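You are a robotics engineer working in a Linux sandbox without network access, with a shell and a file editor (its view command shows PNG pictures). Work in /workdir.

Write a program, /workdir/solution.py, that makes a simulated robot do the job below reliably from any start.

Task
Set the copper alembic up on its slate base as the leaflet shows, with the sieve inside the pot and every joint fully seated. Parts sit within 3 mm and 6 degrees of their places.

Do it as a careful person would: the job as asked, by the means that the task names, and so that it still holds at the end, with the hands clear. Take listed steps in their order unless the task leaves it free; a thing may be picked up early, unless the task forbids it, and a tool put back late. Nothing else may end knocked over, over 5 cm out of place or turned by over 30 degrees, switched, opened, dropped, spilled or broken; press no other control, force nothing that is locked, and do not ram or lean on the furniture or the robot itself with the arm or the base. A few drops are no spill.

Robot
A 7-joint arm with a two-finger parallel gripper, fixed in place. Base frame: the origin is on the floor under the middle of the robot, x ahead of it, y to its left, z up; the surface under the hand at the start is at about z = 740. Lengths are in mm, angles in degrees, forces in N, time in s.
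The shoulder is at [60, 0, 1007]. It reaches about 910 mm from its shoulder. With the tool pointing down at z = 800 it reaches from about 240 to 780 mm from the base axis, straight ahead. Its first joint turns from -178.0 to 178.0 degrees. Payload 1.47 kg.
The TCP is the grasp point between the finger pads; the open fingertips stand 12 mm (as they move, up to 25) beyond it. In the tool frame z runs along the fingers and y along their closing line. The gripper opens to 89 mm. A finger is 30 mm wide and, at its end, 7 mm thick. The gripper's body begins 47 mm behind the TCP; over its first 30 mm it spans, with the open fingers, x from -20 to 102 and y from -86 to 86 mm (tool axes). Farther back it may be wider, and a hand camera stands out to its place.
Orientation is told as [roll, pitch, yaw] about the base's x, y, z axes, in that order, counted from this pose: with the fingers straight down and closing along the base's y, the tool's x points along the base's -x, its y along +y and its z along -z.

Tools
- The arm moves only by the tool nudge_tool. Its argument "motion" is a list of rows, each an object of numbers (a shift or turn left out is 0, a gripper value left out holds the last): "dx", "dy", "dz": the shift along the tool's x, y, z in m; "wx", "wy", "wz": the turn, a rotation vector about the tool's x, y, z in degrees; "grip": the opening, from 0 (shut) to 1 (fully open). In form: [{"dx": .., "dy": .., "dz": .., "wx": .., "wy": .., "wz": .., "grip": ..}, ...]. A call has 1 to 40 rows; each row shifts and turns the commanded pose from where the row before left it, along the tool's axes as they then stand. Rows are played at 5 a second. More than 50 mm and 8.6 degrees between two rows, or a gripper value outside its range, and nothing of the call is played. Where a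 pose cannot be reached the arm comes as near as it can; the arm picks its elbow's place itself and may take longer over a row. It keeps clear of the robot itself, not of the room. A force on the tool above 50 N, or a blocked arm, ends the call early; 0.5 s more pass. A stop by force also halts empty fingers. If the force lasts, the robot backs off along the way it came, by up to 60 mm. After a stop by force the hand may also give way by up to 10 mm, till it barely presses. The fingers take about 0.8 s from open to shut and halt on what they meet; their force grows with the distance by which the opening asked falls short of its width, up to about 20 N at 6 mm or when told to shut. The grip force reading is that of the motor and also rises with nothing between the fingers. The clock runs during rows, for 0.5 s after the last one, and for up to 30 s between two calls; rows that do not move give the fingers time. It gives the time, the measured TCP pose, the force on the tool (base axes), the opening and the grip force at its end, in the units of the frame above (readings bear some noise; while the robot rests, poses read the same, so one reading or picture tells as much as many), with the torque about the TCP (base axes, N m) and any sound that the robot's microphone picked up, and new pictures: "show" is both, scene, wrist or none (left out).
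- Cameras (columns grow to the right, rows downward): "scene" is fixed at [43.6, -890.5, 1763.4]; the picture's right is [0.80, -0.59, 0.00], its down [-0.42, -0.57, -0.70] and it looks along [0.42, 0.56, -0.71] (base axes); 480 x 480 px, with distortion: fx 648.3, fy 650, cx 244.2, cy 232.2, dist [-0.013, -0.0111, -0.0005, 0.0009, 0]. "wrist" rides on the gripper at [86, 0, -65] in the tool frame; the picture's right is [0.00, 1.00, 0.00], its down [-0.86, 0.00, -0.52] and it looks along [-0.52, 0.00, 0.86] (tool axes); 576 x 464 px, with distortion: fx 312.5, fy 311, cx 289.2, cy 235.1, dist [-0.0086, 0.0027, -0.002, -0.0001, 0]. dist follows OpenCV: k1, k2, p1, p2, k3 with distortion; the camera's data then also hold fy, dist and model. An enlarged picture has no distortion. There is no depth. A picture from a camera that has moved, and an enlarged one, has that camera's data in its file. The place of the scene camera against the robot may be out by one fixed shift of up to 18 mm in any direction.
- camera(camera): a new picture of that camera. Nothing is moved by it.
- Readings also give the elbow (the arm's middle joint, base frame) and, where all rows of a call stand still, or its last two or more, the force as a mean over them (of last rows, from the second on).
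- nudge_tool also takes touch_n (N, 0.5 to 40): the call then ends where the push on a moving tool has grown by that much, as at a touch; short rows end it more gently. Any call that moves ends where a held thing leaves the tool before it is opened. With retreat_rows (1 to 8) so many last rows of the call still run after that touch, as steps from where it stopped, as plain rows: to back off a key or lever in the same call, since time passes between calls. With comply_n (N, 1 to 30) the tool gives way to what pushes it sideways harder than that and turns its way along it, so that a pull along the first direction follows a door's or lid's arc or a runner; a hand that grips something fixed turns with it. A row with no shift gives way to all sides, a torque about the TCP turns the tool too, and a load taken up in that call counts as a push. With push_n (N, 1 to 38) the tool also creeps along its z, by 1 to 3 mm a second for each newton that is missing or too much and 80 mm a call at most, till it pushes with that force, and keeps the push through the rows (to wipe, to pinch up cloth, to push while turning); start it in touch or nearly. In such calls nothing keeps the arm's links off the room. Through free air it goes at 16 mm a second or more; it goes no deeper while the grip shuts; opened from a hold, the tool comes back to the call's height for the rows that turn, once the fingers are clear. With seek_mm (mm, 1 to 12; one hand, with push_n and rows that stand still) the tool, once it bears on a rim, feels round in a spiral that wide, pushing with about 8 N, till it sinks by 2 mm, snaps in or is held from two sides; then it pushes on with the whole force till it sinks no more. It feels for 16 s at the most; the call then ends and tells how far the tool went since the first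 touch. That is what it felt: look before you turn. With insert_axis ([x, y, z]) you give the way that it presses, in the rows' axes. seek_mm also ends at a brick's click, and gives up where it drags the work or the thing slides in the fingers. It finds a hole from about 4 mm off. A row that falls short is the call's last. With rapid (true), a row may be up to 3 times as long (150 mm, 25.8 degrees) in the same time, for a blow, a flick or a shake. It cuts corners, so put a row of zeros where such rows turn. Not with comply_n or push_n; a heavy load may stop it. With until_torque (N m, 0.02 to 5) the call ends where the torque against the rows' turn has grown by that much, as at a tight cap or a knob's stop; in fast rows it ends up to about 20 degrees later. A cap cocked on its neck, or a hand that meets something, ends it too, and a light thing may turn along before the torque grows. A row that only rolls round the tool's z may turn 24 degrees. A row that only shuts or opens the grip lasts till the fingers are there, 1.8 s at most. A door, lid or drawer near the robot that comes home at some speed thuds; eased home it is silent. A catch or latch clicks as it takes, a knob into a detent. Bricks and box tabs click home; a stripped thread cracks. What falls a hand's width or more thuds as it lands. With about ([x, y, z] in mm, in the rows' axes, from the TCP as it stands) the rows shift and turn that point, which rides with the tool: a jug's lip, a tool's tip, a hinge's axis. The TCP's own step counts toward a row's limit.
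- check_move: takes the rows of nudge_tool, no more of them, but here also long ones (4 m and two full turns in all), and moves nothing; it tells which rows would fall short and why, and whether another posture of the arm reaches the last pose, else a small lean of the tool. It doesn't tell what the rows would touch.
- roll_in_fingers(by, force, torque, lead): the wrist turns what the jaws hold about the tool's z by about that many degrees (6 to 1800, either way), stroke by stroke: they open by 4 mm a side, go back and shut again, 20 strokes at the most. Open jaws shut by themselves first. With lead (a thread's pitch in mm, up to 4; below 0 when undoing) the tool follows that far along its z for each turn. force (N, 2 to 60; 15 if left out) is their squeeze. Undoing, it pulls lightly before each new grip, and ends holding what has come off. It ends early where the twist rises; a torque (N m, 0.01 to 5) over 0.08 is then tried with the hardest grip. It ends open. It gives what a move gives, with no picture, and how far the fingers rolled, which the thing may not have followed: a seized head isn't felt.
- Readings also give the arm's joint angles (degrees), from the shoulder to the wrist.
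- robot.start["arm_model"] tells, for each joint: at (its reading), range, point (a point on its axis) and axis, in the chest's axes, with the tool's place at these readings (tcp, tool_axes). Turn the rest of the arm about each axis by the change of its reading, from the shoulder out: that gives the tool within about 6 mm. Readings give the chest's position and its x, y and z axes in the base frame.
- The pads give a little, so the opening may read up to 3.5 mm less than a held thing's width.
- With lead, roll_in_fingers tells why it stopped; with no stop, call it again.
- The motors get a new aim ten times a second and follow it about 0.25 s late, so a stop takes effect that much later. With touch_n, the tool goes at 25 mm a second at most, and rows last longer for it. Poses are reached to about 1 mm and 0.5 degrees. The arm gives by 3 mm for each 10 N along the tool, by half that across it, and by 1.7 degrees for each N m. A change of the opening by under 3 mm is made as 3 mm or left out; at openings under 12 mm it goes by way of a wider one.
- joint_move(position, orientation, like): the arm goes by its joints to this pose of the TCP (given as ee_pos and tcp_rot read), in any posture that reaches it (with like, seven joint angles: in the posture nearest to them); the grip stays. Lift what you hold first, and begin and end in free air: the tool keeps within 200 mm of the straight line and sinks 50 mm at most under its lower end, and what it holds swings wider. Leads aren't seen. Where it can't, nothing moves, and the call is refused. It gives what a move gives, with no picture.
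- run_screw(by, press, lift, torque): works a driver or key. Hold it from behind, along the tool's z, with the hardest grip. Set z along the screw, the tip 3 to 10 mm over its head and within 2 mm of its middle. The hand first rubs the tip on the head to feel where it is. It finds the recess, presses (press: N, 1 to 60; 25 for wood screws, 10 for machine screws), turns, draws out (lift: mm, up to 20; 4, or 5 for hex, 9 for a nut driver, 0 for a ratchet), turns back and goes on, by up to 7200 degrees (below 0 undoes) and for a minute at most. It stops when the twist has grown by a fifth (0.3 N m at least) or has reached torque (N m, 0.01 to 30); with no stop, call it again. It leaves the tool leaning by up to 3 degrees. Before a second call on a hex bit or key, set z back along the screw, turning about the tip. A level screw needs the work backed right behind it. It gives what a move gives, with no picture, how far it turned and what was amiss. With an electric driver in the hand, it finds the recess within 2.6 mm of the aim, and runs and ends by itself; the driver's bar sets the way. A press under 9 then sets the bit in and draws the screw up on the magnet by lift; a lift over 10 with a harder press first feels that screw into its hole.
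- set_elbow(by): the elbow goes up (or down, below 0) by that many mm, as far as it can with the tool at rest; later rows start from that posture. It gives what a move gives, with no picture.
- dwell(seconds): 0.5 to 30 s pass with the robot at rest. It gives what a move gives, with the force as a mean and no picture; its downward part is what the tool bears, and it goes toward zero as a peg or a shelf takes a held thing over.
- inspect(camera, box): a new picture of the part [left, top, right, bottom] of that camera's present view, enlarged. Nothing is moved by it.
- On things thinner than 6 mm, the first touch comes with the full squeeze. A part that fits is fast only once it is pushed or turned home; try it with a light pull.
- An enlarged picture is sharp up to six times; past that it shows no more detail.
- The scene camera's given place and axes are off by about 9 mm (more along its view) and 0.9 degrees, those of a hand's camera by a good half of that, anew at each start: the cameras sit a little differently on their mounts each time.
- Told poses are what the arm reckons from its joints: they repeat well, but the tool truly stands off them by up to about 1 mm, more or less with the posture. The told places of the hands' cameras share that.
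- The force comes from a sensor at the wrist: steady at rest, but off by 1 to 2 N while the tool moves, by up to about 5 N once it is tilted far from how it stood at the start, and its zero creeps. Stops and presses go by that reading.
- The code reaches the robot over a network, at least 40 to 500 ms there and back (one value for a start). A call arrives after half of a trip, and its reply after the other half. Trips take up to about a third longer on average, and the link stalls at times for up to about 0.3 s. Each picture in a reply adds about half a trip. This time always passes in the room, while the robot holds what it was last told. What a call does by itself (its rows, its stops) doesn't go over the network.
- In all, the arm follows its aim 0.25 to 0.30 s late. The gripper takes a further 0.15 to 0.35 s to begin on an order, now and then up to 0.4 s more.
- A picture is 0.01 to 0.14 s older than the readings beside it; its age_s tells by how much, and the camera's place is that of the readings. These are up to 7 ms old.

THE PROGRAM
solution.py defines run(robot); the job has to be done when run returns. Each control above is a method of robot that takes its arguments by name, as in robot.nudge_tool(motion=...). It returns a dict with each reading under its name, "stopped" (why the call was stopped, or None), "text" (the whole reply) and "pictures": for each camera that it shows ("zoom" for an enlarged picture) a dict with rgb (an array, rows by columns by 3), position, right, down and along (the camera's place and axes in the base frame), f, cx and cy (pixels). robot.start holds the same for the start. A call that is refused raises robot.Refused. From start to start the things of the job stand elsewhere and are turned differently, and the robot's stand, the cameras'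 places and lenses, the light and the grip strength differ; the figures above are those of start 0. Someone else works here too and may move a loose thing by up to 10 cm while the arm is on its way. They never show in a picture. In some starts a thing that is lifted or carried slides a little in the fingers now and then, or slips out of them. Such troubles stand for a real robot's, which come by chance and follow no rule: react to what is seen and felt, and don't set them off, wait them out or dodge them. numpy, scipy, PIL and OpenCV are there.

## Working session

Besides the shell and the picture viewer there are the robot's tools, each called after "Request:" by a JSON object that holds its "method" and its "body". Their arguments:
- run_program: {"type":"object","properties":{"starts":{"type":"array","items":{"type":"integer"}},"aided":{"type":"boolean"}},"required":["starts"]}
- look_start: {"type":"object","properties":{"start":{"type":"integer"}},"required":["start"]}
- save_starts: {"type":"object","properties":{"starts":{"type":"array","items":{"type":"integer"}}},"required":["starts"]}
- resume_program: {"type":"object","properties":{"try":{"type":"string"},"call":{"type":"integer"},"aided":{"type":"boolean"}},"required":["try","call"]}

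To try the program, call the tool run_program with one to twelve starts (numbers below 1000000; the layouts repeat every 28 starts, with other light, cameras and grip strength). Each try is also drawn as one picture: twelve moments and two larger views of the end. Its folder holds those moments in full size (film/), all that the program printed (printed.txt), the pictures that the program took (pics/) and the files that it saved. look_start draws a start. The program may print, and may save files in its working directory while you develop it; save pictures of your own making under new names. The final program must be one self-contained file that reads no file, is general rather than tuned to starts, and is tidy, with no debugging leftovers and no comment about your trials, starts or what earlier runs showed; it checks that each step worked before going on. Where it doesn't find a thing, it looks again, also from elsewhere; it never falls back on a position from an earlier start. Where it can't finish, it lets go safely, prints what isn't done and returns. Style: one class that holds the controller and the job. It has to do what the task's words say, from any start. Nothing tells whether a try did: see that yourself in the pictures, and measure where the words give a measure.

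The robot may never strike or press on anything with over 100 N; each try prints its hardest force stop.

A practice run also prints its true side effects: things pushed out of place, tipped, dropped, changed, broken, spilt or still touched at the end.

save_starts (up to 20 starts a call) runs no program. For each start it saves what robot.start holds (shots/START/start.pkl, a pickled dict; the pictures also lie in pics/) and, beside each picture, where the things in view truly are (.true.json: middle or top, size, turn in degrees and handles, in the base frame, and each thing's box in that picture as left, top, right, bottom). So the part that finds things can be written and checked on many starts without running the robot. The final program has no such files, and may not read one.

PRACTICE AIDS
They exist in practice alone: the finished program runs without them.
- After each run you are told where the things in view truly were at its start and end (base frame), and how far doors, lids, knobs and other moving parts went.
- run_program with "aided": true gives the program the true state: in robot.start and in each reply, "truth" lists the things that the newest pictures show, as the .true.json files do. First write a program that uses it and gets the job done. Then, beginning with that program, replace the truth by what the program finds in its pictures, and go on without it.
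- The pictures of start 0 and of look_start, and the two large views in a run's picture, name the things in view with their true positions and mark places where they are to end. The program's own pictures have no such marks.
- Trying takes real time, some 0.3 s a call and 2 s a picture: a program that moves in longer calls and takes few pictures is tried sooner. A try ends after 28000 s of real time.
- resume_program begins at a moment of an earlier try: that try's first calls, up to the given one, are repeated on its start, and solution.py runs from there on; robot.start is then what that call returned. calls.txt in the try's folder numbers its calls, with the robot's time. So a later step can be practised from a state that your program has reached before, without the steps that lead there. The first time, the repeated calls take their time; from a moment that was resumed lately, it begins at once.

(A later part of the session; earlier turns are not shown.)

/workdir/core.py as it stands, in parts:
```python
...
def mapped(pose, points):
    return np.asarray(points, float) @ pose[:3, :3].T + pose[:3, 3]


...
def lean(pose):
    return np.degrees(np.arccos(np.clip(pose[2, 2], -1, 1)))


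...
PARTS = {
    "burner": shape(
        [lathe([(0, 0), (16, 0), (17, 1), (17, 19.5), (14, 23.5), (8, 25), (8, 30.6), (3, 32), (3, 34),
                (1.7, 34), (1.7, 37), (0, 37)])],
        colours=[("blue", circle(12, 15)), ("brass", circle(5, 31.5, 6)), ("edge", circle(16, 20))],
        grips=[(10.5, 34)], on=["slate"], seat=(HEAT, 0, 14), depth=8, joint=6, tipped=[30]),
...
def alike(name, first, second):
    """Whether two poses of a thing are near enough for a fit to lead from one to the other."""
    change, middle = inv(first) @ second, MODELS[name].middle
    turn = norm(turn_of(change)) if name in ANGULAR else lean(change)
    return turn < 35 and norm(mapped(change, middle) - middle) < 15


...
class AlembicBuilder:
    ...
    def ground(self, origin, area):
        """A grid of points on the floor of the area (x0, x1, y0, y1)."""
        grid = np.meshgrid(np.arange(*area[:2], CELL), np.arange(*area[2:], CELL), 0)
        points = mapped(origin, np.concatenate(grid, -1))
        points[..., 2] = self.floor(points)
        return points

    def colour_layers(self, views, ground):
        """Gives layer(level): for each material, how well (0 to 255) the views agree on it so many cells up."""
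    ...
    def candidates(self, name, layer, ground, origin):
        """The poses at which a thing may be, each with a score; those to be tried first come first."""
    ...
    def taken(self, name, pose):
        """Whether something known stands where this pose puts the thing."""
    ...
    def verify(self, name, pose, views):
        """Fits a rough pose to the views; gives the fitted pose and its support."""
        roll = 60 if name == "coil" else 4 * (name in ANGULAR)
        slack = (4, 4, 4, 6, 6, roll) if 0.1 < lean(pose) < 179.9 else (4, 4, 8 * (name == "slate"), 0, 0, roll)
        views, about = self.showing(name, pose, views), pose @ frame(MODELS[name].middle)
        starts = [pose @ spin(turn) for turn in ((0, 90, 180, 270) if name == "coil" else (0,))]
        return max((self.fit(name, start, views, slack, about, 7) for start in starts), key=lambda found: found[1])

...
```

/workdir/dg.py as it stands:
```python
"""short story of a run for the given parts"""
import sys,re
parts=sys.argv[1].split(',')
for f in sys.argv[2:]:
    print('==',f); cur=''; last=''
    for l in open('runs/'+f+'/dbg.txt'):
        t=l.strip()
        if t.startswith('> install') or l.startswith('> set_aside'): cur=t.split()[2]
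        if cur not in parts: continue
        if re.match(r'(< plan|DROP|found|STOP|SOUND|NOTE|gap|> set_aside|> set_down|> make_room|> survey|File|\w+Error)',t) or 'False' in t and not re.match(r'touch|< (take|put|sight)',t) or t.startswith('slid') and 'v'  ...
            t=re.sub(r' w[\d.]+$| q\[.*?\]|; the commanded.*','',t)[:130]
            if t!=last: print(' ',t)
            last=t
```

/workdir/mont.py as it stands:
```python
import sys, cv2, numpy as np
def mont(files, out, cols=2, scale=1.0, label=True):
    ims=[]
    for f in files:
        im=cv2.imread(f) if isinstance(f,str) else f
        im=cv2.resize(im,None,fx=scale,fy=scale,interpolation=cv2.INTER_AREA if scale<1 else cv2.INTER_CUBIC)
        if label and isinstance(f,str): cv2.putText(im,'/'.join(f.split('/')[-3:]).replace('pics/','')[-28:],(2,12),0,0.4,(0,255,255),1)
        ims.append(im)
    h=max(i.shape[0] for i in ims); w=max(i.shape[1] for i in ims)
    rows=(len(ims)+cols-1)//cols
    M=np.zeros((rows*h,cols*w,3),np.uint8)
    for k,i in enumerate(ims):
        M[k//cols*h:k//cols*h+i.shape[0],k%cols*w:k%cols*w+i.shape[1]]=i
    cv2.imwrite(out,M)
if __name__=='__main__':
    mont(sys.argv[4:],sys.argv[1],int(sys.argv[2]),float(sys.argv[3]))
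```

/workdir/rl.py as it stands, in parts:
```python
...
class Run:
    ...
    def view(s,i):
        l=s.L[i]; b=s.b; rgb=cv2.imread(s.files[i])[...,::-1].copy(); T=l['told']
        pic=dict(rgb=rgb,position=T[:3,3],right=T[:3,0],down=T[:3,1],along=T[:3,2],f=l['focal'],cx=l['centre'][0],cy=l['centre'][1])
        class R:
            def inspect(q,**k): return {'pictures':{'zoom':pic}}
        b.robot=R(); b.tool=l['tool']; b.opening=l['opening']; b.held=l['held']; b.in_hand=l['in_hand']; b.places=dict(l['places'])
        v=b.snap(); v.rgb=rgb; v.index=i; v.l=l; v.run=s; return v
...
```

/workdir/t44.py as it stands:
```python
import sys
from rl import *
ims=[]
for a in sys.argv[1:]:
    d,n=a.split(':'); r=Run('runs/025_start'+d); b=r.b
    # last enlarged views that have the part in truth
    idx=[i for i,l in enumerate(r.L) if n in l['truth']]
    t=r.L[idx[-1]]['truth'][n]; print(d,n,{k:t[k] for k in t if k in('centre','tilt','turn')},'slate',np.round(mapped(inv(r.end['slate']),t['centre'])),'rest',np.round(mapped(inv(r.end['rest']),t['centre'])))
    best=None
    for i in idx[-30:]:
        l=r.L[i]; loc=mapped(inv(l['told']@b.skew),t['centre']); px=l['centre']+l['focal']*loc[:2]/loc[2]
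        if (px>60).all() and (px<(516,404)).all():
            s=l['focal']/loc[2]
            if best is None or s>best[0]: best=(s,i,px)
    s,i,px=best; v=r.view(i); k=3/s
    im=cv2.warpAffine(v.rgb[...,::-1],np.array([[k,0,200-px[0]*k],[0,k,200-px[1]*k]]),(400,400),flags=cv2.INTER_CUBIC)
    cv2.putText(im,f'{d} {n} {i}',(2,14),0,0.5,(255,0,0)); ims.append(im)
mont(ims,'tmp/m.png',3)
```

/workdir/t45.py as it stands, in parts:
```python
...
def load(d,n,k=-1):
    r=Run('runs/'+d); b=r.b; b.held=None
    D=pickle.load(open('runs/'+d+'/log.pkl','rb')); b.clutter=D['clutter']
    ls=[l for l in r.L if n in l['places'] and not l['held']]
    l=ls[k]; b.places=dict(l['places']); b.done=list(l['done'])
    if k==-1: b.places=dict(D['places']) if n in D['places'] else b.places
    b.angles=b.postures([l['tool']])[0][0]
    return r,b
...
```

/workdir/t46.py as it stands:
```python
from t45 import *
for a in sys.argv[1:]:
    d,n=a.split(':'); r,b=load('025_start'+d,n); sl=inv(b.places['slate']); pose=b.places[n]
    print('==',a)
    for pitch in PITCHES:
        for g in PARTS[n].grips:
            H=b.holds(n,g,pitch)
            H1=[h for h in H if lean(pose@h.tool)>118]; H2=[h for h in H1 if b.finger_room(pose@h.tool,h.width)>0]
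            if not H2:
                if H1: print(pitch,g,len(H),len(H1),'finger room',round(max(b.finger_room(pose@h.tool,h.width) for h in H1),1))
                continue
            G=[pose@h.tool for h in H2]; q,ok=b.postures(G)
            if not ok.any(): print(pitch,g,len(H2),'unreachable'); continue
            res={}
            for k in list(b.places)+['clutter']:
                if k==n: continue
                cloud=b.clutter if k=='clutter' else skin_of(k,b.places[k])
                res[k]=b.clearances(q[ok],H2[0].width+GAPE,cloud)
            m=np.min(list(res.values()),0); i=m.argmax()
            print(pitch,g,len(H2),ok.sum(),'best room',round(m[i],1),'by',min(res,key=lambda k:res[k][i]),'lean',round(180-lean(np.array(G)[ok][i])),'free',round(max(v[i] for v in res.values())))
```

```bash
cd /workdir && sed -i "s/load('025_start'+d,n)/load(d,n)/" t45.py t46.py && OMP_NUM_THREADS=1 python3 t46.py 027_start30:neck 027_start31:neck 027_start34:neck | cut -c1-100; python3 dg.py thermometer 027_start36 027_start29| grep -v "survey\|make_room\|> set_aside" | sed "s/ at \[[^]]*\]//g" | uniq | cut -c1-110; sed -i "s/r=Run('runs\/025_start'+d)/r=Run('runs\/'+d)/" t44.py; python3 t44.py 027_start30:neck 027_start31:neck 027_start34:neck 027_start28:neck 027_start37:coil 027_start36:thermometer; sed -i 's/k=3\/s/k=1.6\/s/' t44.py;  python3 t44.py 027_start30:neck 027_start31:neck 027_start34:neck 027_start28:neck 027_start37:coil 027_start36:thermometer >/dev/null
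```

```text
== 027_start30:neck
0 (60, 10) 105 105 finger room -13.6
12 (60, 10) 108 108 finger room -10.1
-12 (60, 10) 103 103 finger room -10.1
24 (60, 10) 106 88 finger room -10.3
-24 (60, 10) 99 84 finger room -10.3
36 (60, 10) 101 83 finger room -10.9
-36 (60, 10) 97 79 finger room -10.9
48 (60, 10) 83 64 finger room -16.0
-48 (60, 10) 83 64 finger room -16.0
== 027_start31:neck
0 (60, 10) 12 12 best room -16.1 by clutter lean 0 free 32
12 (60, 10) 12 5 best room -14.7 by clutter lean 10 free 31
-12 (60, 10) 12 5 best room -14.7 by clutter lean 10 free 31
24 (60, 10) 12 5 best room -8.7 by clutter lean 22 free 30
-24 (60, 10) 12 5 best room -8.2 by clutter lean 22 free 30
36 (60, 10) 12 5 best room -5.4 by clutter lean 34 free 27
-36 (60, 10) 12 5 best room -0.2 by clutter lean 34 free 22
48 (60, 10) 12 4 best room -7.9 by rest lean 46 free 23
-48 (60, 10) 12 4 best room -25.8 by slate lean 46 free -26
== 027_start34:neck
0 (60, 10) 4 4 best room 2.7 by rest lean 0 free 32
12 (60, 10) 4 2 best room -0.7 by rest lean 12 free 31
-12 (60, 10) 4 2 best room -0.7 by rest lean 12 free 31
24 (60, 10) 6 3 best room -10.4 by rest lean 20 free 30
-24 (60, 10) 6 3 best room -10.4 by rest lean 20 free 30
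36 (60, 10) 8 2 best room -13.9 by rest lean 32 free 28
-36 (60, 10) 8 2 best room -13.9 by rest lean 32 free 28
48 (60, 10) 3 2 best room -30.4 by coil lean 44 free 24
-48 (60, 10) 3 2 best room -30.4 by coil lean 44 free -18
== 027_start36
  < plan thermometer w34 lean0 set0 r21 c7
  DROP thermometer side 19 z 868 view 192
  found thermometer e1 lean180/180
  < plan thermometer None
  < plan thermometer w5.0 lean12 set168 r2 c148
  < plan thermometer None
  < plan thermometer w5.0 lean0 set180 r5 c53
  gap 0.3 drift [-0.0, 0.7] call 810
  < plan thermometer None
  < plan thermometer w5.0 lean48 set132 r52 c17
  gap -0.5 drift [0.5, 1.0] call 843
  < sharpen thermometer False
  < let_go thermometer False
  found thermometer e22 lean92/90 NOTE wrong
  < plan thermometer w34 lean2 set90 r45 c12
  < sharpen thermometer False
  found thermometer e1 lean90/90
  < plan thermometer w34 lean18 set90 r31 c23
  < sharpen thermometer False
== 027_start29
  < plan thermometer w34 lean24 set24 r36 c10
  DROP thermometer side 17 z 868 view 178
  found thermometer e0 lean180/180
  < plan thermometer None
  < plan thermometer w5.0 lean24 set156 r16 c42
  gap -2.9 drift [-0.3, 0.4] call 754
  < sharpen thermometer False
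  < let_go thermometer False
  found thermometer e1 lean87/90
  < plan thermometer w34 lean3 set90 r48 c15
  < look_closely neck False
  gap -0.3 drift [0.4, 0.7] call 1376
027_start30 neck {'centre': [670.0, 289.0, 749.0], 'tilt': 97} slate [229. 119.   9.] rest [-20. 123.   9.]
027_start31 neck {'centre': [704.0, 232.0, 749.0], 'tilt': 97} slate [293. 102.   9.] rest [ 43. 106.   9.]
027_start34 neck {'centre': [691.0, 266.0, 749.0], 'tilt': 97} slate [160. 116.   9.] rest [-89. 122.   9.]
027_start28 neck {'centre': [788.0, -365.0, 749.0], 'tilt': 97} slate [175. 178.   9.] rest [-74. 184.   9.]
027_start37 coil {'centre': [536.0, 378.0, 796.0], 'tilt': 180} slate [122. 136.  56.] rest [-129.  142.   56.]
027_start36 thermometer {'centre': [144.0, 483.0, 757.0], 'tilt': 90} slate [-279. -117.   17.] rest [-531. -108.   17.]
```

View /workdir/tmp/m.png

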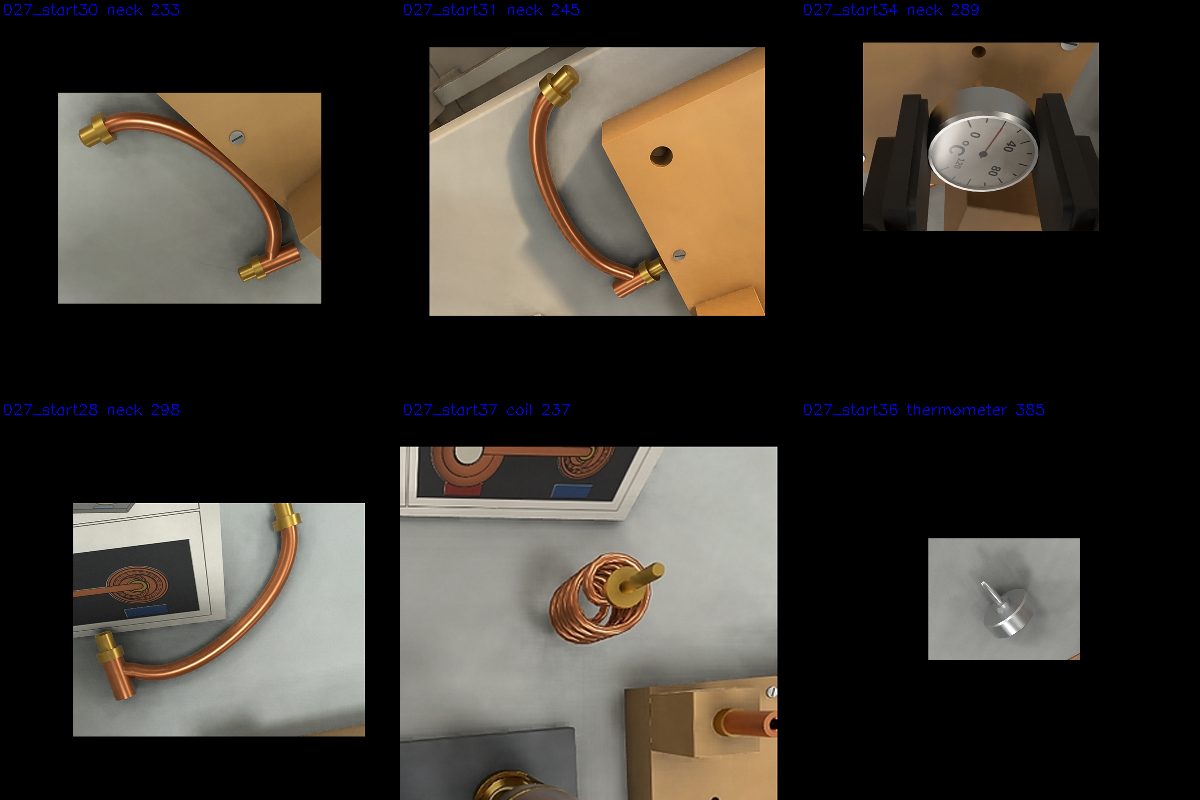

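```bash
cd /workdir && cat > t53.py <<'E'
"""replays the near searches for a lost part; prints the rank of the true candidate"""
import sys,time,itertools
from rl import *
def groups(r):
    idx=[i for i,l in enumerate(r.L) if l['stack'] and l['stack'][-1][0]=='look_again']
    out=[]
    for i in idx:
        if out and i==out[-1][-1]+1 and len(out[-1])<4: out[-1].append(i)
        else: out.append([i])
    return out
if __name__=='__main__':
  for a in sys.argv[1:]:
    d,n=a.split(':'); r=Run('runs/'+d); b=r.b; D=pickle.load(open('runs/'+d+'/log.pkl','rb')); b.table_colour=D['table_colour']; last=None; k=0
    for g in groups(r):
        T=[r.L[i]['truth'][n] for i in g if n in r.L[i]['truth']]
        if n in r.L[g[0]]['places'] or not T: continue
        t=T[0]; k=k+1 if last==t['centre'] else 0; last=t['centre']
        if k>1: continue
        V=[r.view(i) for i in g]; b.done=V[0].l['done']; b.last_seen={n:np.array(t['centre'])}
        x,y,_=mapped(inv(b.places['slate']),t['centre']); ground=b.ground(b.places['slate'],(x-240,x+240,y-240,y+240)); layer=b.colour_layers(V,ground)
        C=b.candidates(n,layer,ground,b.places['slate']); c=(0,0,PARTS[n].height/2)
        C=[(s,p) for s,p in C if not b.taken(n,p)]; U=[]
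        for s,p in C:
            if (lean(p)<20)==(t['tilt']<20) and not any(alike(n,p,q) for _,q in U): U.append((s,p))
            if len(U)>=60: break
        near=[(i,s,p) for i,(s,p) in enumerate(U) if norm(mapped(p,c)-t['centre'])<10 and abs(lean(p)-t['tilt'])<25]
        out=[]
        for i,s,p in near[:4]:
            q,u=b.verify(n,p,V); out.append(f'#{i} c{s:.2f} u{u:.2f} e{norm(mapped(q,c)-t["centre"]):.0f}')
        top=[f'c{s:.2f}/u{b.verify(n,p,V)[1]:.2f}/d{norm(mapped(p,c)-t["centre"]):.0f}/l{lean(p):.0f}' for s,p in U[:5]]
        print(a,g[0],'tilt',t['tilt'],out,'| top',*top,flush=True)
E
export OMP_NUM_THREADS=1; python3 t53.py 027_start29:thermometer 027_start36:thermometer 027_start33:thermometer 027_start34:thermometer 025_start76:thermometer 025_start57:thermometer 025_start60:sieve 025_start69:sieve 025_start82:sieve; grep -n "fit thermometer" runs/027_start36/dbg.txt | tail -4 | cut -c1-140
```

```text
027_start29:thermometer 182 tilt 180 ['#0 c0.55 u0.41 e0'] | top c0.55/u0.41/d0/l180 c0.49/u0.25/d19/l57 c0.47/u0.34/d7/l57 c0.47/u0.12/d18/l57 c0.47/u0.20/d16/l57
027_start29:thermometer 199 tilt 90 [] | top c0.52/u0.23/d7/l57 c0.49/u0.20/d11/l57 c0.49/u0.19/d11/l57 c0.48/u0.19/d3/l180 c0.47/u0.08/d102/l57
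027_start29:thermometer 221 tilt 90 [] | top c0.56/u0.21/d8/l57 c0.50/u0.11/d17/l57 c0.49/u0.18/d15/l57 c0.49/u0.12/d163/l57 c0.49/u0.15/d17/l57
027_start36:thermometer 196 tilt 180 ['#0 c0.54 u0.46 e1'] | top c0.54/u0.46/d0/l180 c0.50/u0.37/d15/l57 c0.50/u0.15/d30/l57 c0.48/u0.38/d15/l57 c0.47/u0.13/d7/l57
027_start36:thermometer 221 tilt 90 [] | top c0.50/u0.21/d7/l57 c0.48/u0.22/d12/l57 c0.48/u0.12/d17/l57 c0.47/u0.07/d183/l57 c0.46/u0.16/d14/l57
027_start36:thermometer 243 tilt 90 [] | top c0.52/u0.09/d198/l57 c0.49/u0.18/d12/l57 c0.49/u0.24/d8/l57 c0.47/u0.14/d224/l57 c0.47/u0.14/d207/l57
027_start33:thermometer 170 tilt 90 [] | top c0.54/u0.26/d7/l57 c0.53/u0.14/d17/l57 c0.51/u0.10/d24/l57 c0.50/u0.14/d19/l57 c0.50/u0.17/d19/l57
027_start34:thermometer 152 tilt 55 ['#2 c0.50 u0.52 e2'] | top c0.51/u0.20/d15/l57 c0.51/u0.19/d15/l57 c0.50/u0.50/d10/l57 c0.50/u0.25/d17/l57 c0.48/u0.06/d83/l57
027_start34:thermometer 179 tilt 55 ['#0 c0.52 u0.55 e1', '#1 c0.51 u0.14 e13', '#6 c0.47 u0.19 e9'] | top c0.52/u0.55/d1/l57 c0.51/u0.14/d9/l57 c0.50/u0.23/d16/l57 c0.49/u0.20/d16/l57 c0.48/u0.10/d198/l57
025_start76:thermometer 30 tilt 180 ['#0 c0.54 u0.46 e1'] | top c0.54/u0.46/d0/l180 c0.51/u0.15/d123/l57 c0.51/u0.10/d131/l57 c0.50/u0.09/d143/l57 c0.50/u0.09/d136/l57
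025_start76:thermometer 232 tilt 180 ['#0 c0.55 u0.48 e1'] | top c0.55/u0.48/d0/l180 c0.48/u0.42/d9/l57 c0.47/u0.23/d19/l57 c0.47/u0.09/d178/l57 c0.46/u0.13/d17/l57
025_start57:thermometer 200 tilt 180 ['#0 c0.53 u0.46 e1'] | top c0.53/u0.46/d0/l180 c0.49/u0.21/d20/l57 c0.48/u0.36/d7/l57 c0.47/u0.16/d17/l57 c0.46/u0.36/d18/l57
025_start57:thermometer 214 tilt 180 ['#0 c0.54 u0.46 e1'] | top c0.54/u0.46/d3/l180 c0.49/u0.03/d236/l57 c0.49/u0.28/d20/l57 c0.48/u0.04/d261/l57 c0.47/u0.36/d8/l57
025_start57:thermometer 272 tilt 90 [] | top c0.56/u0.27/d7/l57 c0.53/u0.17/d11/l57 c0.52/u0.31/d14/l57 c0.51/u0.16/d18/l57 c0.51/u0.21/d13/l180
025_start60:sieve 115 tilt 141 [] | top c0.50/u0.15/d39/l115 c0.49/u0.14/d47/l115 c0.49/u0.10/d97/l115 c0.47/u0.16/d24/l115 c0.47/u0.15/d86/l115
025_start60:sieve 146 tilt 141 [] | top c0.49/u0.13/d26/l115 c0.49/u0.16/d33/l115 c0.48/u0.09/d94/l115 c0.47/u0.12/d100/l115 c0.47/u0.13/d41/l115
025_start69:sieve 126 tilt 0 ['#1 c0.72 u0.56 e1'] | top c0.60/u0.26/d227/l0 c0.72/u0.56/d4/l0 c0.38/u0.10/d109/l0
025_start82:sieve 119 tilt 0 ['#1 c0.61 u0.58 e0'] | top c0.60/u0.21/d182/l0 c0.61/u0.58/d0/l0 c0.33/u0.14/d112/l0 c0.32/u0.08/d186/l0 c0.30/u0.10/d102/l0
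436:         fit thermometer [212] u0.49 d [-0.1, -0.0, 0.7] [-0.2, -0.0, -0.0] err [-0.5, -0.8, 0.8] tilt 179.9/180
444:           fit thermometer [216] u0.16 d [0.0, 0.8, 0.0] [0.0, 0.0, 0.0] err [-2.8, -1.3, 3.2] tilt 103.0/90
496:       fit thermometer [265] u0.21 d [0.2, 0.0, 0.0] [0.0, -0.0, -0.1] err [-16.4, -15.0, 0.8] tilt 92.0/90
552:       fit thermometer [318] u0.21 d [-1.3, 0.1, 0.0] [0.0, -0.0, 0.0] err [-1.9, 1.3, -0.0] tilt 89.9/90
```

```bash
cd /workdir && ls && wc -l core.py tmp/core_v7.py && cat mk.sh && cat ed.py
```

```text
__pycache__
cal.py
cm.py
core.py
dev_tail.py
dg.py
dr.py
e1.py
e2.py
e3.py
e4.py
ed.py
ex1.py
ex2.py
ex3.py
exlib.py
lay.py
mk.sh
mkstate.py
mont.py
offl.py
ov.py
pics
prof.py
rl.py
runs
sh.py
shots
side.py
solution.py
st.py
start0
t1.py
t10.py
t11.py
t12.py
t13.py
t14.py
t15.py
t16.py
t17.py
t18.py
t2.py
t20.py
t21.py
t22.py
t23.py
t24.py
t25.py
t26.py
t27.py
t28.py
t29.py
t3.py
t30.py
t31.py
t32.py
t33.py
t34.py
t35.py
t36.py
t37.py
t38.py
t39.py
t4.py
t40.py
t41.py
t42.py
t43.py
t44.py
t45.py
t46.py
t47.py
t48.py
t49.py
t5.py
t50.py
t51.py
t52.py
t53.py
t6.py
t7.py
t8.py
t9.py
tmp
tomo.py
vis.py
  1601 core.py
  1565 tmp/core_v7.py
  3166 total
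#!/bin/bash
# usage: mk.sh DROPMODE [statefile]
( cat core.py; echo; echo "CHEAT=${1:-0}; STATE='$( [ -n "$2" ] && cat $2 )'"; cat dev_tail.py ) > solution.py; python3 -m py_compile solution.py
class Ed:
    def __init__(s,f='core.py'): s.f=f; s.s=open(f).read()
    def rep(s,a,b,n=1):
        assert s.s.count(a)>=1,a
        assert n==0 or s.s.count(a)==n,(a,s.s.count(a))
        s.s=s.s.replace(a,b)
    def between(s,a,b,new):
        assert s.s.count(a)==1,(a,s.s.count(a))
        i=s.s.index(a); j=s.s.index(b,i+1); s.s=s.s[:i]+new+s.s[j:]
    def save(s): open(s.f,'w').write(s.s)
```

```bash
cd /workdir && sed -n 1,420p core.py
```

```text
"""Sets the copper alembic up on its slate base, in the order of the leaflet.

Every part is found by laying its known outline over pictures of the hand camera, whose mount is
first measured on the slate. Lengths are in mm, angles in degrees, poses are 4 x 4 matrices.
"""
import collections
import functools
import itertools
from types import SimpleNamespace as Record

import cv2
import numpy as np
from numpy.linalg import inv, norm
from scipy import ndimage
from scipy.spatial import ConvexHull, cKDTree
from scipy.spatial.transform import Rotation

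UP = np.array([0.0, 0.0, 1.0])
TOOL_DOWN = np.diag([-1.0, 1.0, -1.0, 1.0])
FULL_OPENING = 88.9
TABLE_HEIGHT = 740.0
GAPE, NARROW_GAPE = 14.0, 8.0  # how much wider than a part the fingers open
LIFT = 45.0  # how far a part is lifted straight up
HOVER = 18.0  # how far over its bearer a part is held before it is lowered by touch
PLAY = 0.9  # how far a part may sit off the middle of its bearer
TIGHT = 12.0  # with less room than this round the hand, a part is first moved elsewhere
SEEN = 0.3  # with this share of its edges in an enlarged picture, a thing is there
CELL = 3.0  # the grid on which things are searched for
TRIES = 8  # how often a part is tried
PITCHES = (0, 12, -12, 24, -24, 36, -36, 48, -48, 60, -60, 75, -75, 90, -90, 102, -102, 115, -115)


# ---------------------------------------------------------------- geometry

def frame(place=(0, 0, 0), turn=(0, 0, 0)):
    """The pose with this origin and rotation vector."""
    pose = np.eye(4)
    pose[:3, :3] = Rotation.from_rotvec(np.array(turn, float), degrees=True).as_matrix()
    pose[:3, 3] = place
    return pose


def spin(angle):
    return frame(turn=(0, 0, angle))


def tilt(pitch, roll=0):
    return frame(turn=(roll, pitch, 0))


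def raised(pose, height):
    return frame(UP * height) @ pose


def mapped(pose, points):
    return np.asarray(points, float) @ pose[:3, :3].T + pose[:3, 3]


def turn_of(pose):
    return Rotation.from_matrix(pose[..., :3, :3]).as_rotvec(degrees=True)


def bearing(vector):
    return np.degrees(np.arctan2(vector[..., 1], vector[..., 0]))


def lean(pose):
    return np.degrees(np.arccos(np.clip(pose[2, 2], -1, 1)))


def unit(vectors):
    return vectors / np.maximum(norm(vectors, axis=-1, keepdims=True), 1e-9)


def circle(radius, height, count=10, x=0.0):
    angle = np.arange(count) * 2 * np.pi / count
    return np.c_[x + radius * np.cos(angle), radius * np.sin(angle), np.full(count, height)]


def lattice(box, step):
    """Points that fill the box (x0, x1, y0, y1, z0, z1) at about this spacing."""
    axes = [np.linspace(a, b, int(np.ceil((b - a) / step)) + 1) for a, b in zip(box[::2], box[1::2])]
    return np.stack(np.meshgrid(*axes), -1).reshape(-1, 3)


def box_distance(points, box):
    beyond = np.maximum(np.array(box[::2]) - points, points - np.array(box[1::2]))
    return norm(np.maximum(beyond, 0), axis=-1) + np.minimum(beyond.max(-1), 0)


# ---------------------------------------------------------------- shapes

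def lathe(section, x=0.0):
    """A round body from its closed (radius, height) section: up the outside, down the inside."""
    corner = np.array(section, float)
    side = np.roll(corner, -1, 0) - corner
    normal = unit(np.c_[side[:, 1], -side[:, 0]])
    walls = [np.r_[a + d * (k + 0.5) / n, m]
             for a, d, m in zip(corner, side, normal) if abs(m[0]) > 0.3 and a[0] > 0
             for n in [round(norm(d) / 2)] for k in range(n)]
    solid = np.zeros((520, 200), np.uint8)
    cv2.fillPoly(solid, [np.round((corner + [0, 5]) * 64).astype(np.int32)], 1, shift=4)
    return Record(origin=np.array([x, 0, 0]), corner=corner, normal=normal,
                  walls=np.reshape(walls, (-1, 4)), solid=cv2.erode(solid, np.ones((5, 5), np.uint8)))


def rectangle(x0, x1, y0, y1, z):
    corners = [(x0, y0, z), (x1, y0, z), (x1, y1, z), (x0, y1, z)]
    return list(zip(corners, corners[1:] + corners[:1]))


def shape(lathes=(), tube=None, lines=(), boxes=(), colours=(), **facts):
    """A thing's model: round bodies, a bent tube, straight edges, the tops of blocks and coloured spots."""
    skin = [lattice(box, 8) for box in boxes]
    for body in lathes:
        rings = np.r_[body.corner, body.walls[::3, :2]]
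        skin += [circle(r, z, max(3, int(r)), body.origin[0]) for r, z in rings]
    if tube:
        skin += [tube[0][::2] + tube[1] * offset for offset in np.r_[np.eye(3), -np.eye(3)]]
    skin = np.vstack(skin)
    skin = skin[np.unique(np.round(skin / 5), axis=0, return_index=True)[1]]
    bounds = np.c_[skin.min(0), skin.max(0)].ravel()
    return Record(lathes=lathes, tube=tube, lines=np.array(lines, float), boxes=boxes, colours=colours, skin=skin,
                  bounds=bounds, middle=(bounds[::2] + bounds[1::2]) / 2, height=bounds[5], **facts)


def lathe_outline(body, eye):
    """Points and tangents of the creases and silhouettes that face the eye."""
    points, tangents = [], []
    for (r, z), after, before in zip(body.corner, body.normal, np.roll(body.normal, 1, 0)):
        if r > 0:
            ring = circle(r, z, int(np.clip(4 * r, 24, 96)))
            out = ring[:, :2] / r
            reach = out @ eye[:2] - r
            front = [n[0] * reach + n[1] * (eye[2] - z) > 0 for n in (before, after)]
            keep = (front[0] != front[1]) | (front[0] & (before @ after < 0.8))
            points.append(ring[keep])
            tangents.append(np.c_[-out[:, 1], out[:, 0], 0 * reach][keep])
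    r, z, nr, nz = body.walls.T
    cosine = (nr * r + nz * (z - eye[2])) / (nr * max(norm(eye[:2]), 1e-6))
    keep = np.abs(cosine) < 0.95
    for side in (1, -1):
        angle = np.arctan2(eye[1], eye[0]) + side * np.arccos(cosine[keep])
        out = np.c_[np.cos(angle), np.sin(angle)]
        points.append(np.c_[r[keep, None] * out, z[keep]])
        tangents.append(np.c_[-nz[keep, None] * out, nr[keep]])
    return np.vstack(points), np.vstack(tangents)


def hidden(model, points, eye):
    """Which of the points the model hides from the eye."""
    ray = unit(eye - points)
    found = np.zeros(len(points), bool)
    for body in model.lathes:
        path = (points - body.origin)[:, None] + ray[:, None] * np.arange(0.5, 120, 0.9)[:, None]
        column = np.minimum(np.hypot(path[..., 0], path[..., 1]) * 4 + 0.5, 199).astype(int)
        row = np.clip((path[..., 2] + 5) * 4 + 0.5, 0, 519).astype(int)
        found |= body.solid[row, column].any(1)
    if model.tube:
        offset = model.tube[0] - points[:, None]
        ahead = np.einsum("ijk,ik->ij", offset, ray)
        found |= ((ahead > -1) & ((offset ** 2).sum(2) - ahead ** 2 < (0.85 * model.tube[1]) ** 2)).any(1)
    for x0, x1, y0, y1, _, top in model.boxes:
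        crossings = (np.array([(x0, y0, 0), (x1, y1, top - 1)])[:, None] - points) / (ray + 1e-12)
        found |= np.maximum(crossings.min(0).max(1), 0) < crossings.max(0).min(1)
    return found


def outline(model, eye):
    """Points and tangents of all the edges of a model that the eye sees, in the model's frame."""
    pieces = []
    for body in model.lathes:
        points, tangents = lathe_outline(body, eye - body.origin)
        pieces.append((points + body.origin, tangents))
    if model.tube:
        line, radius = model.tube
        along = unit(np.gradient(line, axis=0))
        across = unit(np.cross(along, eye - line))
        pieces += [(line + side * radius * across, along) for side in (1, -1)]
    for a, b in model.lines:
        share = np.linspace(0.05, 0.95, int(norm(b - a) / 4))[:, None]
        pieces.append((a + share * (b - a), unit(b - a) + 0 * share))
    points, tangents = (np.vstack(column) for column in zip(*pieces))
    keep = ~hidden(model, points, eye)
    return points[keep], tangents[keep]


def coil_line():
    turns = np.arange(0.2, 4.5, 0.022)
    angle = 2 * np.pi * turns + np.radians(160)
    return np.c_[20.2 * np.cos(angle), 20.2 * np.sin(angle), 38 + 10.5 * turns]


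def neck_line():
    share = np.linspace(0.08, 1, 100)[:, None]
    weights = np.array([1, 3, 3, 1]) * share ** np.arange(4) * (1 - share) ** np.arange(4)[::-1]
    return weights @ [(-65, 0, 58.6), (-39.1, 0, 106), (65, 0, 55.9), (65, 0, 16)]


def ring(inner, outer, x):
    return lathe([(inner, 14), (outer, 14), (outer, 20), (inner, 20)], x)


HEAT, COOL = -65.0, 65.0
LEAFLET_SLOPE = frame(turn=(61.5, 0, 0))

# The slate's frame: x from the HEAT ring to the COOL ring, y away from the labels, z = 0 on the table.
FIXTURES = {
    "slate": shape(
        [ring(17.7, 25.8, HEAT), ring(15.7, 23.8, COOL)], lines=rectangle(-120, 120, -55, 55, 13.8),
        boxes=[(-120, 120, -55, 55, 14, 14)],
        colours=[("red", lattice((-80, -50, -48, -40, 14, 14), 15)),
                 ("blue", lattice((50, 80, -48, -40, 14, 14), 15)),
                 ("brass", np.r_[circle(22, 22, 6, HEAT), circle(20, 22, 6, COOL)])]),
    "rest": shape(
        [lathe([(2.8, 24), (4, 24), (4, 30), (2.8, 30)], -40), lathe([(4.2, 24), (6, 24), (6, 30), (4.2, 30)], 35)],
        lines=rectangle(-85, 85, -25, 85, 30), boxes=[(-85, 85, -25, 85, 30, 30), (-85, -45, 40, 80, 30, 72)],
        colours=[("wood", lattice((-80, 80, -20, 80, 30, 30), 27)), ("copper", neck_line()[::12] + (0, 60, 21))]),
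    "jar": shape(
        [lathe([(0, 0), (21, 0), (21, 30), (22.5, 30), (22.5, 40), (0, 40)])],
        colours=[("pale", circle(15, 40)), ("other", circle(17, 9)), ("edge", circle(22, 40, 16))]),
    "leaflet": shape(
        lines=mapped(LEAFLET_SLOPE, rectangle(-210, 210, 4, 300, 0) + rectangle(57, 195, 20, 84, 0)),
        boxes=[(-210, 210, y, y, 1.85 * y, 1.85 * y) for y in range(0, 144, 4)],
        colours=[("dark", mapped(LEAFLET_SLOPE, lattice((63, 189, 79, 79, 0, 0), 21))),
                 ("dark", mapped(LEAFLET_SLOPE, lattice((112, 140, 27, 41, 0, 0), 14))),
                 ("copper", mapped(LEAFLET_SLOPE, np.r_[circle(17, 0, 8, 88), circle(9, 0, 4, 163)] + (0, 52, 0))),
                 ("copper", mapped(LEAFLET_SLOPE, [(-42, 50, 0), (-42, 72, 0), (-9, 53, 0)]))]),
}

# grips: how far down the fingers reach and the part's width there, the first being the one to fit it by;
# on: what bears it; seat: its origin in the slate's frame once it is home; depth: how far it is lowered into
# or over what is there already; joint: how much too high it stands if it rests on the rim of its bearer;
# tipped: leans from which it sinks toward upright when let go; fallen: its coloured spots when it lies.
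PARTS = {
    "burner": shape(
        [lathe([(0, 0), (16, 0), (17, 1), (17, 19.5), (14, 23.5), (8, 25), (8, 30.6), (3, 32), (3, 34),
                (1.7, 34), (1.7, 37), (0, 37)])],
        colours=[("blue", circle(12, 15)), ("brass", circle(5, 31.5, 6)), ("edge", circle(16, 20))],
        grips=[(10.5, 34)], on=["slate"], seat=(HEAT, 0, 14), depth=8, joint=6, tipped=[30]),
    "receiver": shape(
        [lathe([(0, 0), (14, 0), (15, 1), (15, 24), (10.4, 31.5), (10.4, 38), (11, 38.5), (11, 40), (9.1, 40),
                (9.1, 31.5), (13.5, 23.5), (13.5, 2), (0, 2)])],
        colours=[("amber", circle(8, 12)), ("edge", circle(10, 39))],
        grips=[(11, 30)], on=["slate"], seat=(COOL, 0, 14), depth=8, joint=6, tipped=[24]),
    "stove": shape(
        [lathe([(26.5, 0), (29.5, 0), (29.5, 10), (26.5, 10)]),
         lathe([(22.2, 44), (29.5, 44), (29.5, 52), (23.9, 52), (22.2, 50.3)])],
        colours=[("dark", circle(25.5, 51, 16)), ("edge", np.r_[circle(29.5, 51, 16), circle(21, 51)])],
        grips=[(32, 59)], on=["slate"], seat=(HEAT, 0, 14), depth=37, joint=6),
    "stand": shape(
        [lathe([(24.5, 0), (27.5, 0), (27.5, 10), (24.5, 10)]),
         lathe([(20.2, 58), (27.5, 58), (27.5, 66), (21.9, 66), (20.2, 64.3)])],
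        colours=[("brass", circle(24, 65, 16)), ("edge", np.r_[circle(27.5, 65, 16), circle(20, 65)])],
        grips=[(46, 55)], on=["slate"], seat=(COOL, 0, 14), depth=40, joint=6),
    "pot": shape(
        [lathe([(0, 0), (21.5, 0), (21.5, 6), (27, 7), (33.3, 11.5), (38.8, 18.5), (41, 26), (40.7, 31), (39.4, 36.5),
                (36.4, 42), (31.3, 47.7), (24.2, 52.5), (24.2, 68), (22.7, 68), (21.2, 66.5), (21.2, 50), (0, 50)])],
        colours=[("copper", np.r_[circle(36, 38), circle(28, 49)]), ("edge", np.r_[circle(40.5, 29), circle(23, 68)])],
        grips=[(54, 48.5)], on=["stove"], seat=(HEAT, 0, 59.3), depth=6, joint=6),
    "bucket": shape(
        [lathe([(4.2, 0), (19, 0), (19, 6), (29.3, 6), (29.4, 72), (27, 72), (27, 9), (7.3, 9),
                (4.2, 6)])],
        colours=[("copper", np.r_[circle(25, 68), circle(22, 30)]), ("edge", circle(28.5, 72, 16))],
        grips=[(44, 59)], on=["stand"], seat=(COOL, 0, 73.3), depth=6, joint=6),
    "sieve": shape(
        [lathe([(0, 0), (20.5, 0), (20.5, 2), (2.5, 2), (2.5, 20), (7, 20), (7, 31), (6, 32), (0, 32)])],
        colours=[("dotted", circle(14, 2)), ("edge", np.r_[circle(20, 2), circle(7, 32, 6)])],
        fallen=[("pale", circle(12, 0)), ("edge", circle(20, 1, 16)), ("edge", circle(7, 26, 4))],
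        grips=[(21, 14)], on=["pot"], seat=(HEAT, 0, 112), depth=18, joint=10, tipped=[42]),
    "coil": shape(
        [lathe([(0, 0), (2.5, 0), (3.9, 2), (3.9, 26), (11, 26), (11, 29.5), (0, 29.5)]),
         lathe([(0, 95), (5, 95), (9, 98), (9, 112), (7.4, 112), (5.8, 110.4), (5.8, 101), (0, 101)])],
        tube=(coil_line(), 2.8),
        colours=[("copper", lattice((-12, 12, -12, 12, 45, 80), 24)),
                 ("brass", lattice((-3, 3, -3, 3, 101, 109), 8)), ("brass", lattice((0, 0, 0, 0, 6, 28), 7))],
        grips=[(98, 18), (47, 46), (-6, 7.8)], on=["bucket"], seat=(COOL, 0, 57), depth=89, joint=20),
    "column": shape(
        [lathe([(18, 0), (20.5, 0), (20.5, 10), (24.2, 10), (24.2, 46), (22.7, 46), (21.2, 44.5),
                (21.2, 12), (18, 12)])],
        colours=[("copper", circle(21, 40, 16)), ("edge", circle(23.5, 46, 16))],
        grips=[(20, 48.5)], on=["pot"], seat=(HEAT, 0, 117.3), depth=25, joint=10),
    "dome": shape(
        [lathe([(0, 0), (20.5, 0), (20.5, 10), (24, 10), (27.3, 14), (29.3, 19), (29.6, 23), (28.3, 27.8), (24.8, 32.7),
                (18.7, 37.2), (12.2, 41.2), (9.1, 45), (9.1, 58), (7.2, 58), (5.7, 56.3), (5.7, 30), (0, 30)])],
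        colours=[("copper", np.r_[circle(25, 29), circle(15, 39)]), ("edge", np.r_[circle(29, 23), circle(7, 58, 6)])],
        grips=[(45.5, 18.2)], on=["column"], seat=(HEAT, 0, 153.3), depth=10, joint=10, tipped=[21]),
    "neck": shape(
        [lathe([(0, 42), (5, 42), (5, 52), (8.5, 52), (8.5, 58), (7, 58), (7, 85), (4.7, 85), (3.2, 83.5),
                (3.2, 60), (0, 60)], HEAT),
         lathe([(0, 0), (5, 0), (5, 10), (8.5, 10), (8.5, 16), (0, 16)], COOL)],
        tube=(neck_line(), 5.0),
        colours=[("copper", neck_line()[::8]), ("copper", lattice((HEAT, HEAT, 0, 0, 64, 82), 9)),
                 ("brass", np.array([(HEAT, 0, 46), (HEAT, 0, 55), (COOL, 0, 4), (COOL, 0, 13)]))],
        grips=[(60, 10)], on=["dome", "coil"], seat=(0, 0, 158.6), depth=9, joint=10),
    "thermometer": shape(
        [lathe([(0, 0), (1.5, 0), (2.5, 2), (2.5, 19), (6, 19), (6, 23), (16, 23), (17, 24), (17, 33), (16, 34),
                (15, 34), (14.9, 34.06), (14.8, 34), (0, 34)])],
        colours=[("white", circle(11, 34)), ("edge", circle(15.5, 34)), ("pale", circle(13, 9))],
        fallen=[("pale", circle(11, 28)), ("edge", np.r_[circle(17, 23), circle(17, 34)]),
                ("edge", lattice((0, 0, 0, 0, 2, 20), 4)), ("smooth", circle(13, 5))],
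        grips=[(23.5, 34), (-13, 5)], on=["neck"], seat=(HEAT, 0, 225.3), depth=19, joint=10, tipped=[103]),
}
STEPS = [("burner", "receiver"), ("stove", "stand"), ("pot", "bucket"), ("sieve", "coil"), ("column",), ("dome",),
         ("neck",), ("thermometer",)]
MODELS = {**FIXTURES, **PARTS}
IN_REST = {"neck": frame((0, 60, 20.4)), "thermometer": frame((-40, 0, 13)), "coil": frame((35, 0, 4))}
LARGE = ("slate", "rest", "leaflet")
ANGULAR = (*LARGE, "neck")
WORK_AREA = (-570, 420, -240, 360)


def set_on_table(name, turn):
    """The pose of a part that is turned so and touches the table at the origin."""
    pose = turn @ frame(-PARTS[name].middle)
    return raised(pose, -skin_of(name, pose)[:, 2].min())


def attitudes(name):
    """The ways in which a thing can stand or lie on the table, as poses over the origin."""
    model = MODELS[name]
    if name in FIXTURES:
        return [frame(-model.middle * (1, 1, 0))]
    if name == "coil":
        return [set_on_table(name, tilt(90))]
    section = np.vstack([body.corner for body in model.lathes])
    hull, slants = ConvexHull(np.r_[section, section * (-1, 1)]), [0]
    for ends, (out, up, _) in zip(hull.points[hull.simplices], hull.equations):
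        if out >= 0 and up > -0.7 and norm(ends[1] - ends[0]) > (9 if name == "thermometer" else 15):
            slants.append(np.degrees(np.arccos(-up)))
    return [set_on_table(name, tilt(slant)) for slant in slants]


def headings(name, pose):
    """The turns about the vertical that make a thing look different."""
    if name not in ANGULAR and abs(pose[2, 2]) > 0.99:
        return [0]
    return range(0, 360, 10 if name in PARTS else 3)


def middle_of(name, pose):
    return mapped(pose, MODELS[name].middle)


def skin_of(name, pose):
    return mapped(pose, MODELS[name].skin)


def likelihood(name, pose):
    """A part is more likely to stand than to lie."""
    return 1.0 if lean(pose) < 20 or name == "coil" else 0.85


def alike(name, first, second):
    """Whether two poses of a thing are near enough for a fit to lead from one to the other."""
    change, middle = inv(first) @ second, MODELS[name].middle
    turn = norm(turn_of(change)) if name in ANGULAR else lean(change)
    return turn < 35 and norm(mapped(change, middle) - middle) < 15


def fingertip(opening):
    """How far the fingertips stand beyond the TCP: they swing on links."""
    return np.sqrt(55 ** 2 - (opening / 2 - 9) ** 2) - 30


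def hold(height, width, yaw, pitch):
    """A grip, with the tool's pose in the part's frame. A positive pitch leans the camera upward."""
    side = 1 if pitch >= 0 else -1
    corner = frame((side * np.interp(abs(pitch), (0, 45, 90), (15, 0, -9)), 0, height), (0, pitch, 0))
    return Record(tool=spin(yaw) @ corner @ TOOL_DOWN @ frame((15 * side, 0, -fingertip(width))), width=width)


def foot_hold(part, yaw, pitch):
    """A grip on the foot of a part that stands on its head."""
    foot = part.skin[part.skin[:, 2] < part.height / 2]
    grip = hold(part.height / 2, 2 * norm(foot[:, :2], axis=1).max(), yaw, pitch)
    grip.tool = frame(UP * part.height, (0, 180, 0)) @ grip.tool
    return grip


def tube_holds(pose, slant):
    """Grips round the straighter part of the neck's tube that slant along it by so much and keep off the rest."""
    line, skin, holds = neck_line(), PARTS["neck"].skin, []
    for point, along in zip(line[30:71:8], np.gradient(line, axis=0)[30:71:8]):
        others = skin[norm(skin - point, axis=1) > 14]
        for way, roll in itertools.product((along, -along), range(-60, 61, 15)):
            axis = frame(point, (0, np.degrees(np.arctan2(way[0], way[2])), 0))
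            yaw = bearing((pose @ axis)[2, :3]) + roll + 180 * (slant < 0)
            grip = hold(abs(slant) / 3 - 15, 10, yaw, np.copysign(90 + abs(slant), slant))
            grip.tool = axis @ grip.tool
            local = mapped(inv(grip.tool), others)
            if min(box_distance(local, box).min() for box in hand_boxes(10 + GAPE)) > 2.5:
                holds.append(grip)
    return holds


def drawn_off(tool, seat):
    """Where the open hand goes from a part: up if that stands, else back, so that it is free to sink down."""
    return raised(tool, 60) if lean(seat) < 20 else tool @ frame((0, 0, -90))


def mouth(bearer, name):
    """Where a part goes into its bearer, in the bearer's frame."""
    if bearer == "rest":
        return IN_REST[name][:3, 3] * (1, 1, 0) + 30 * UP
    return np.array([PARTS[name].seat[0] * (bearer in ("slate", "neck")), 0, MODELS[bearer].height])


def bearers(name):
    """Everything that a part stands on once it is home."""
    return [below for first in getattr(MODELS[name], "on", ()) for below in (first, *bearers(first))]


def hand_boxes(opening):
    """The hand in the tool frame: the two fingers first, then knuckles, body and camera."""
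    opening = min(opening, FULL_OPENING)
    tip, half = fingertip(opening), opening / 2
    links = [(half, half + 8, tip - 14, tip), (half, half + 15, tip - 42, tip - 14),
             (half - 2, half + 28, tip - 62, tip - 42), (half - 2, max(half + 42, 62), -82, tip - 60)]
    fingers = [(-15, 15, *sorted((side * a, side * b)), c, d) for a, b, c, d in links for side in (1, -1)]
```

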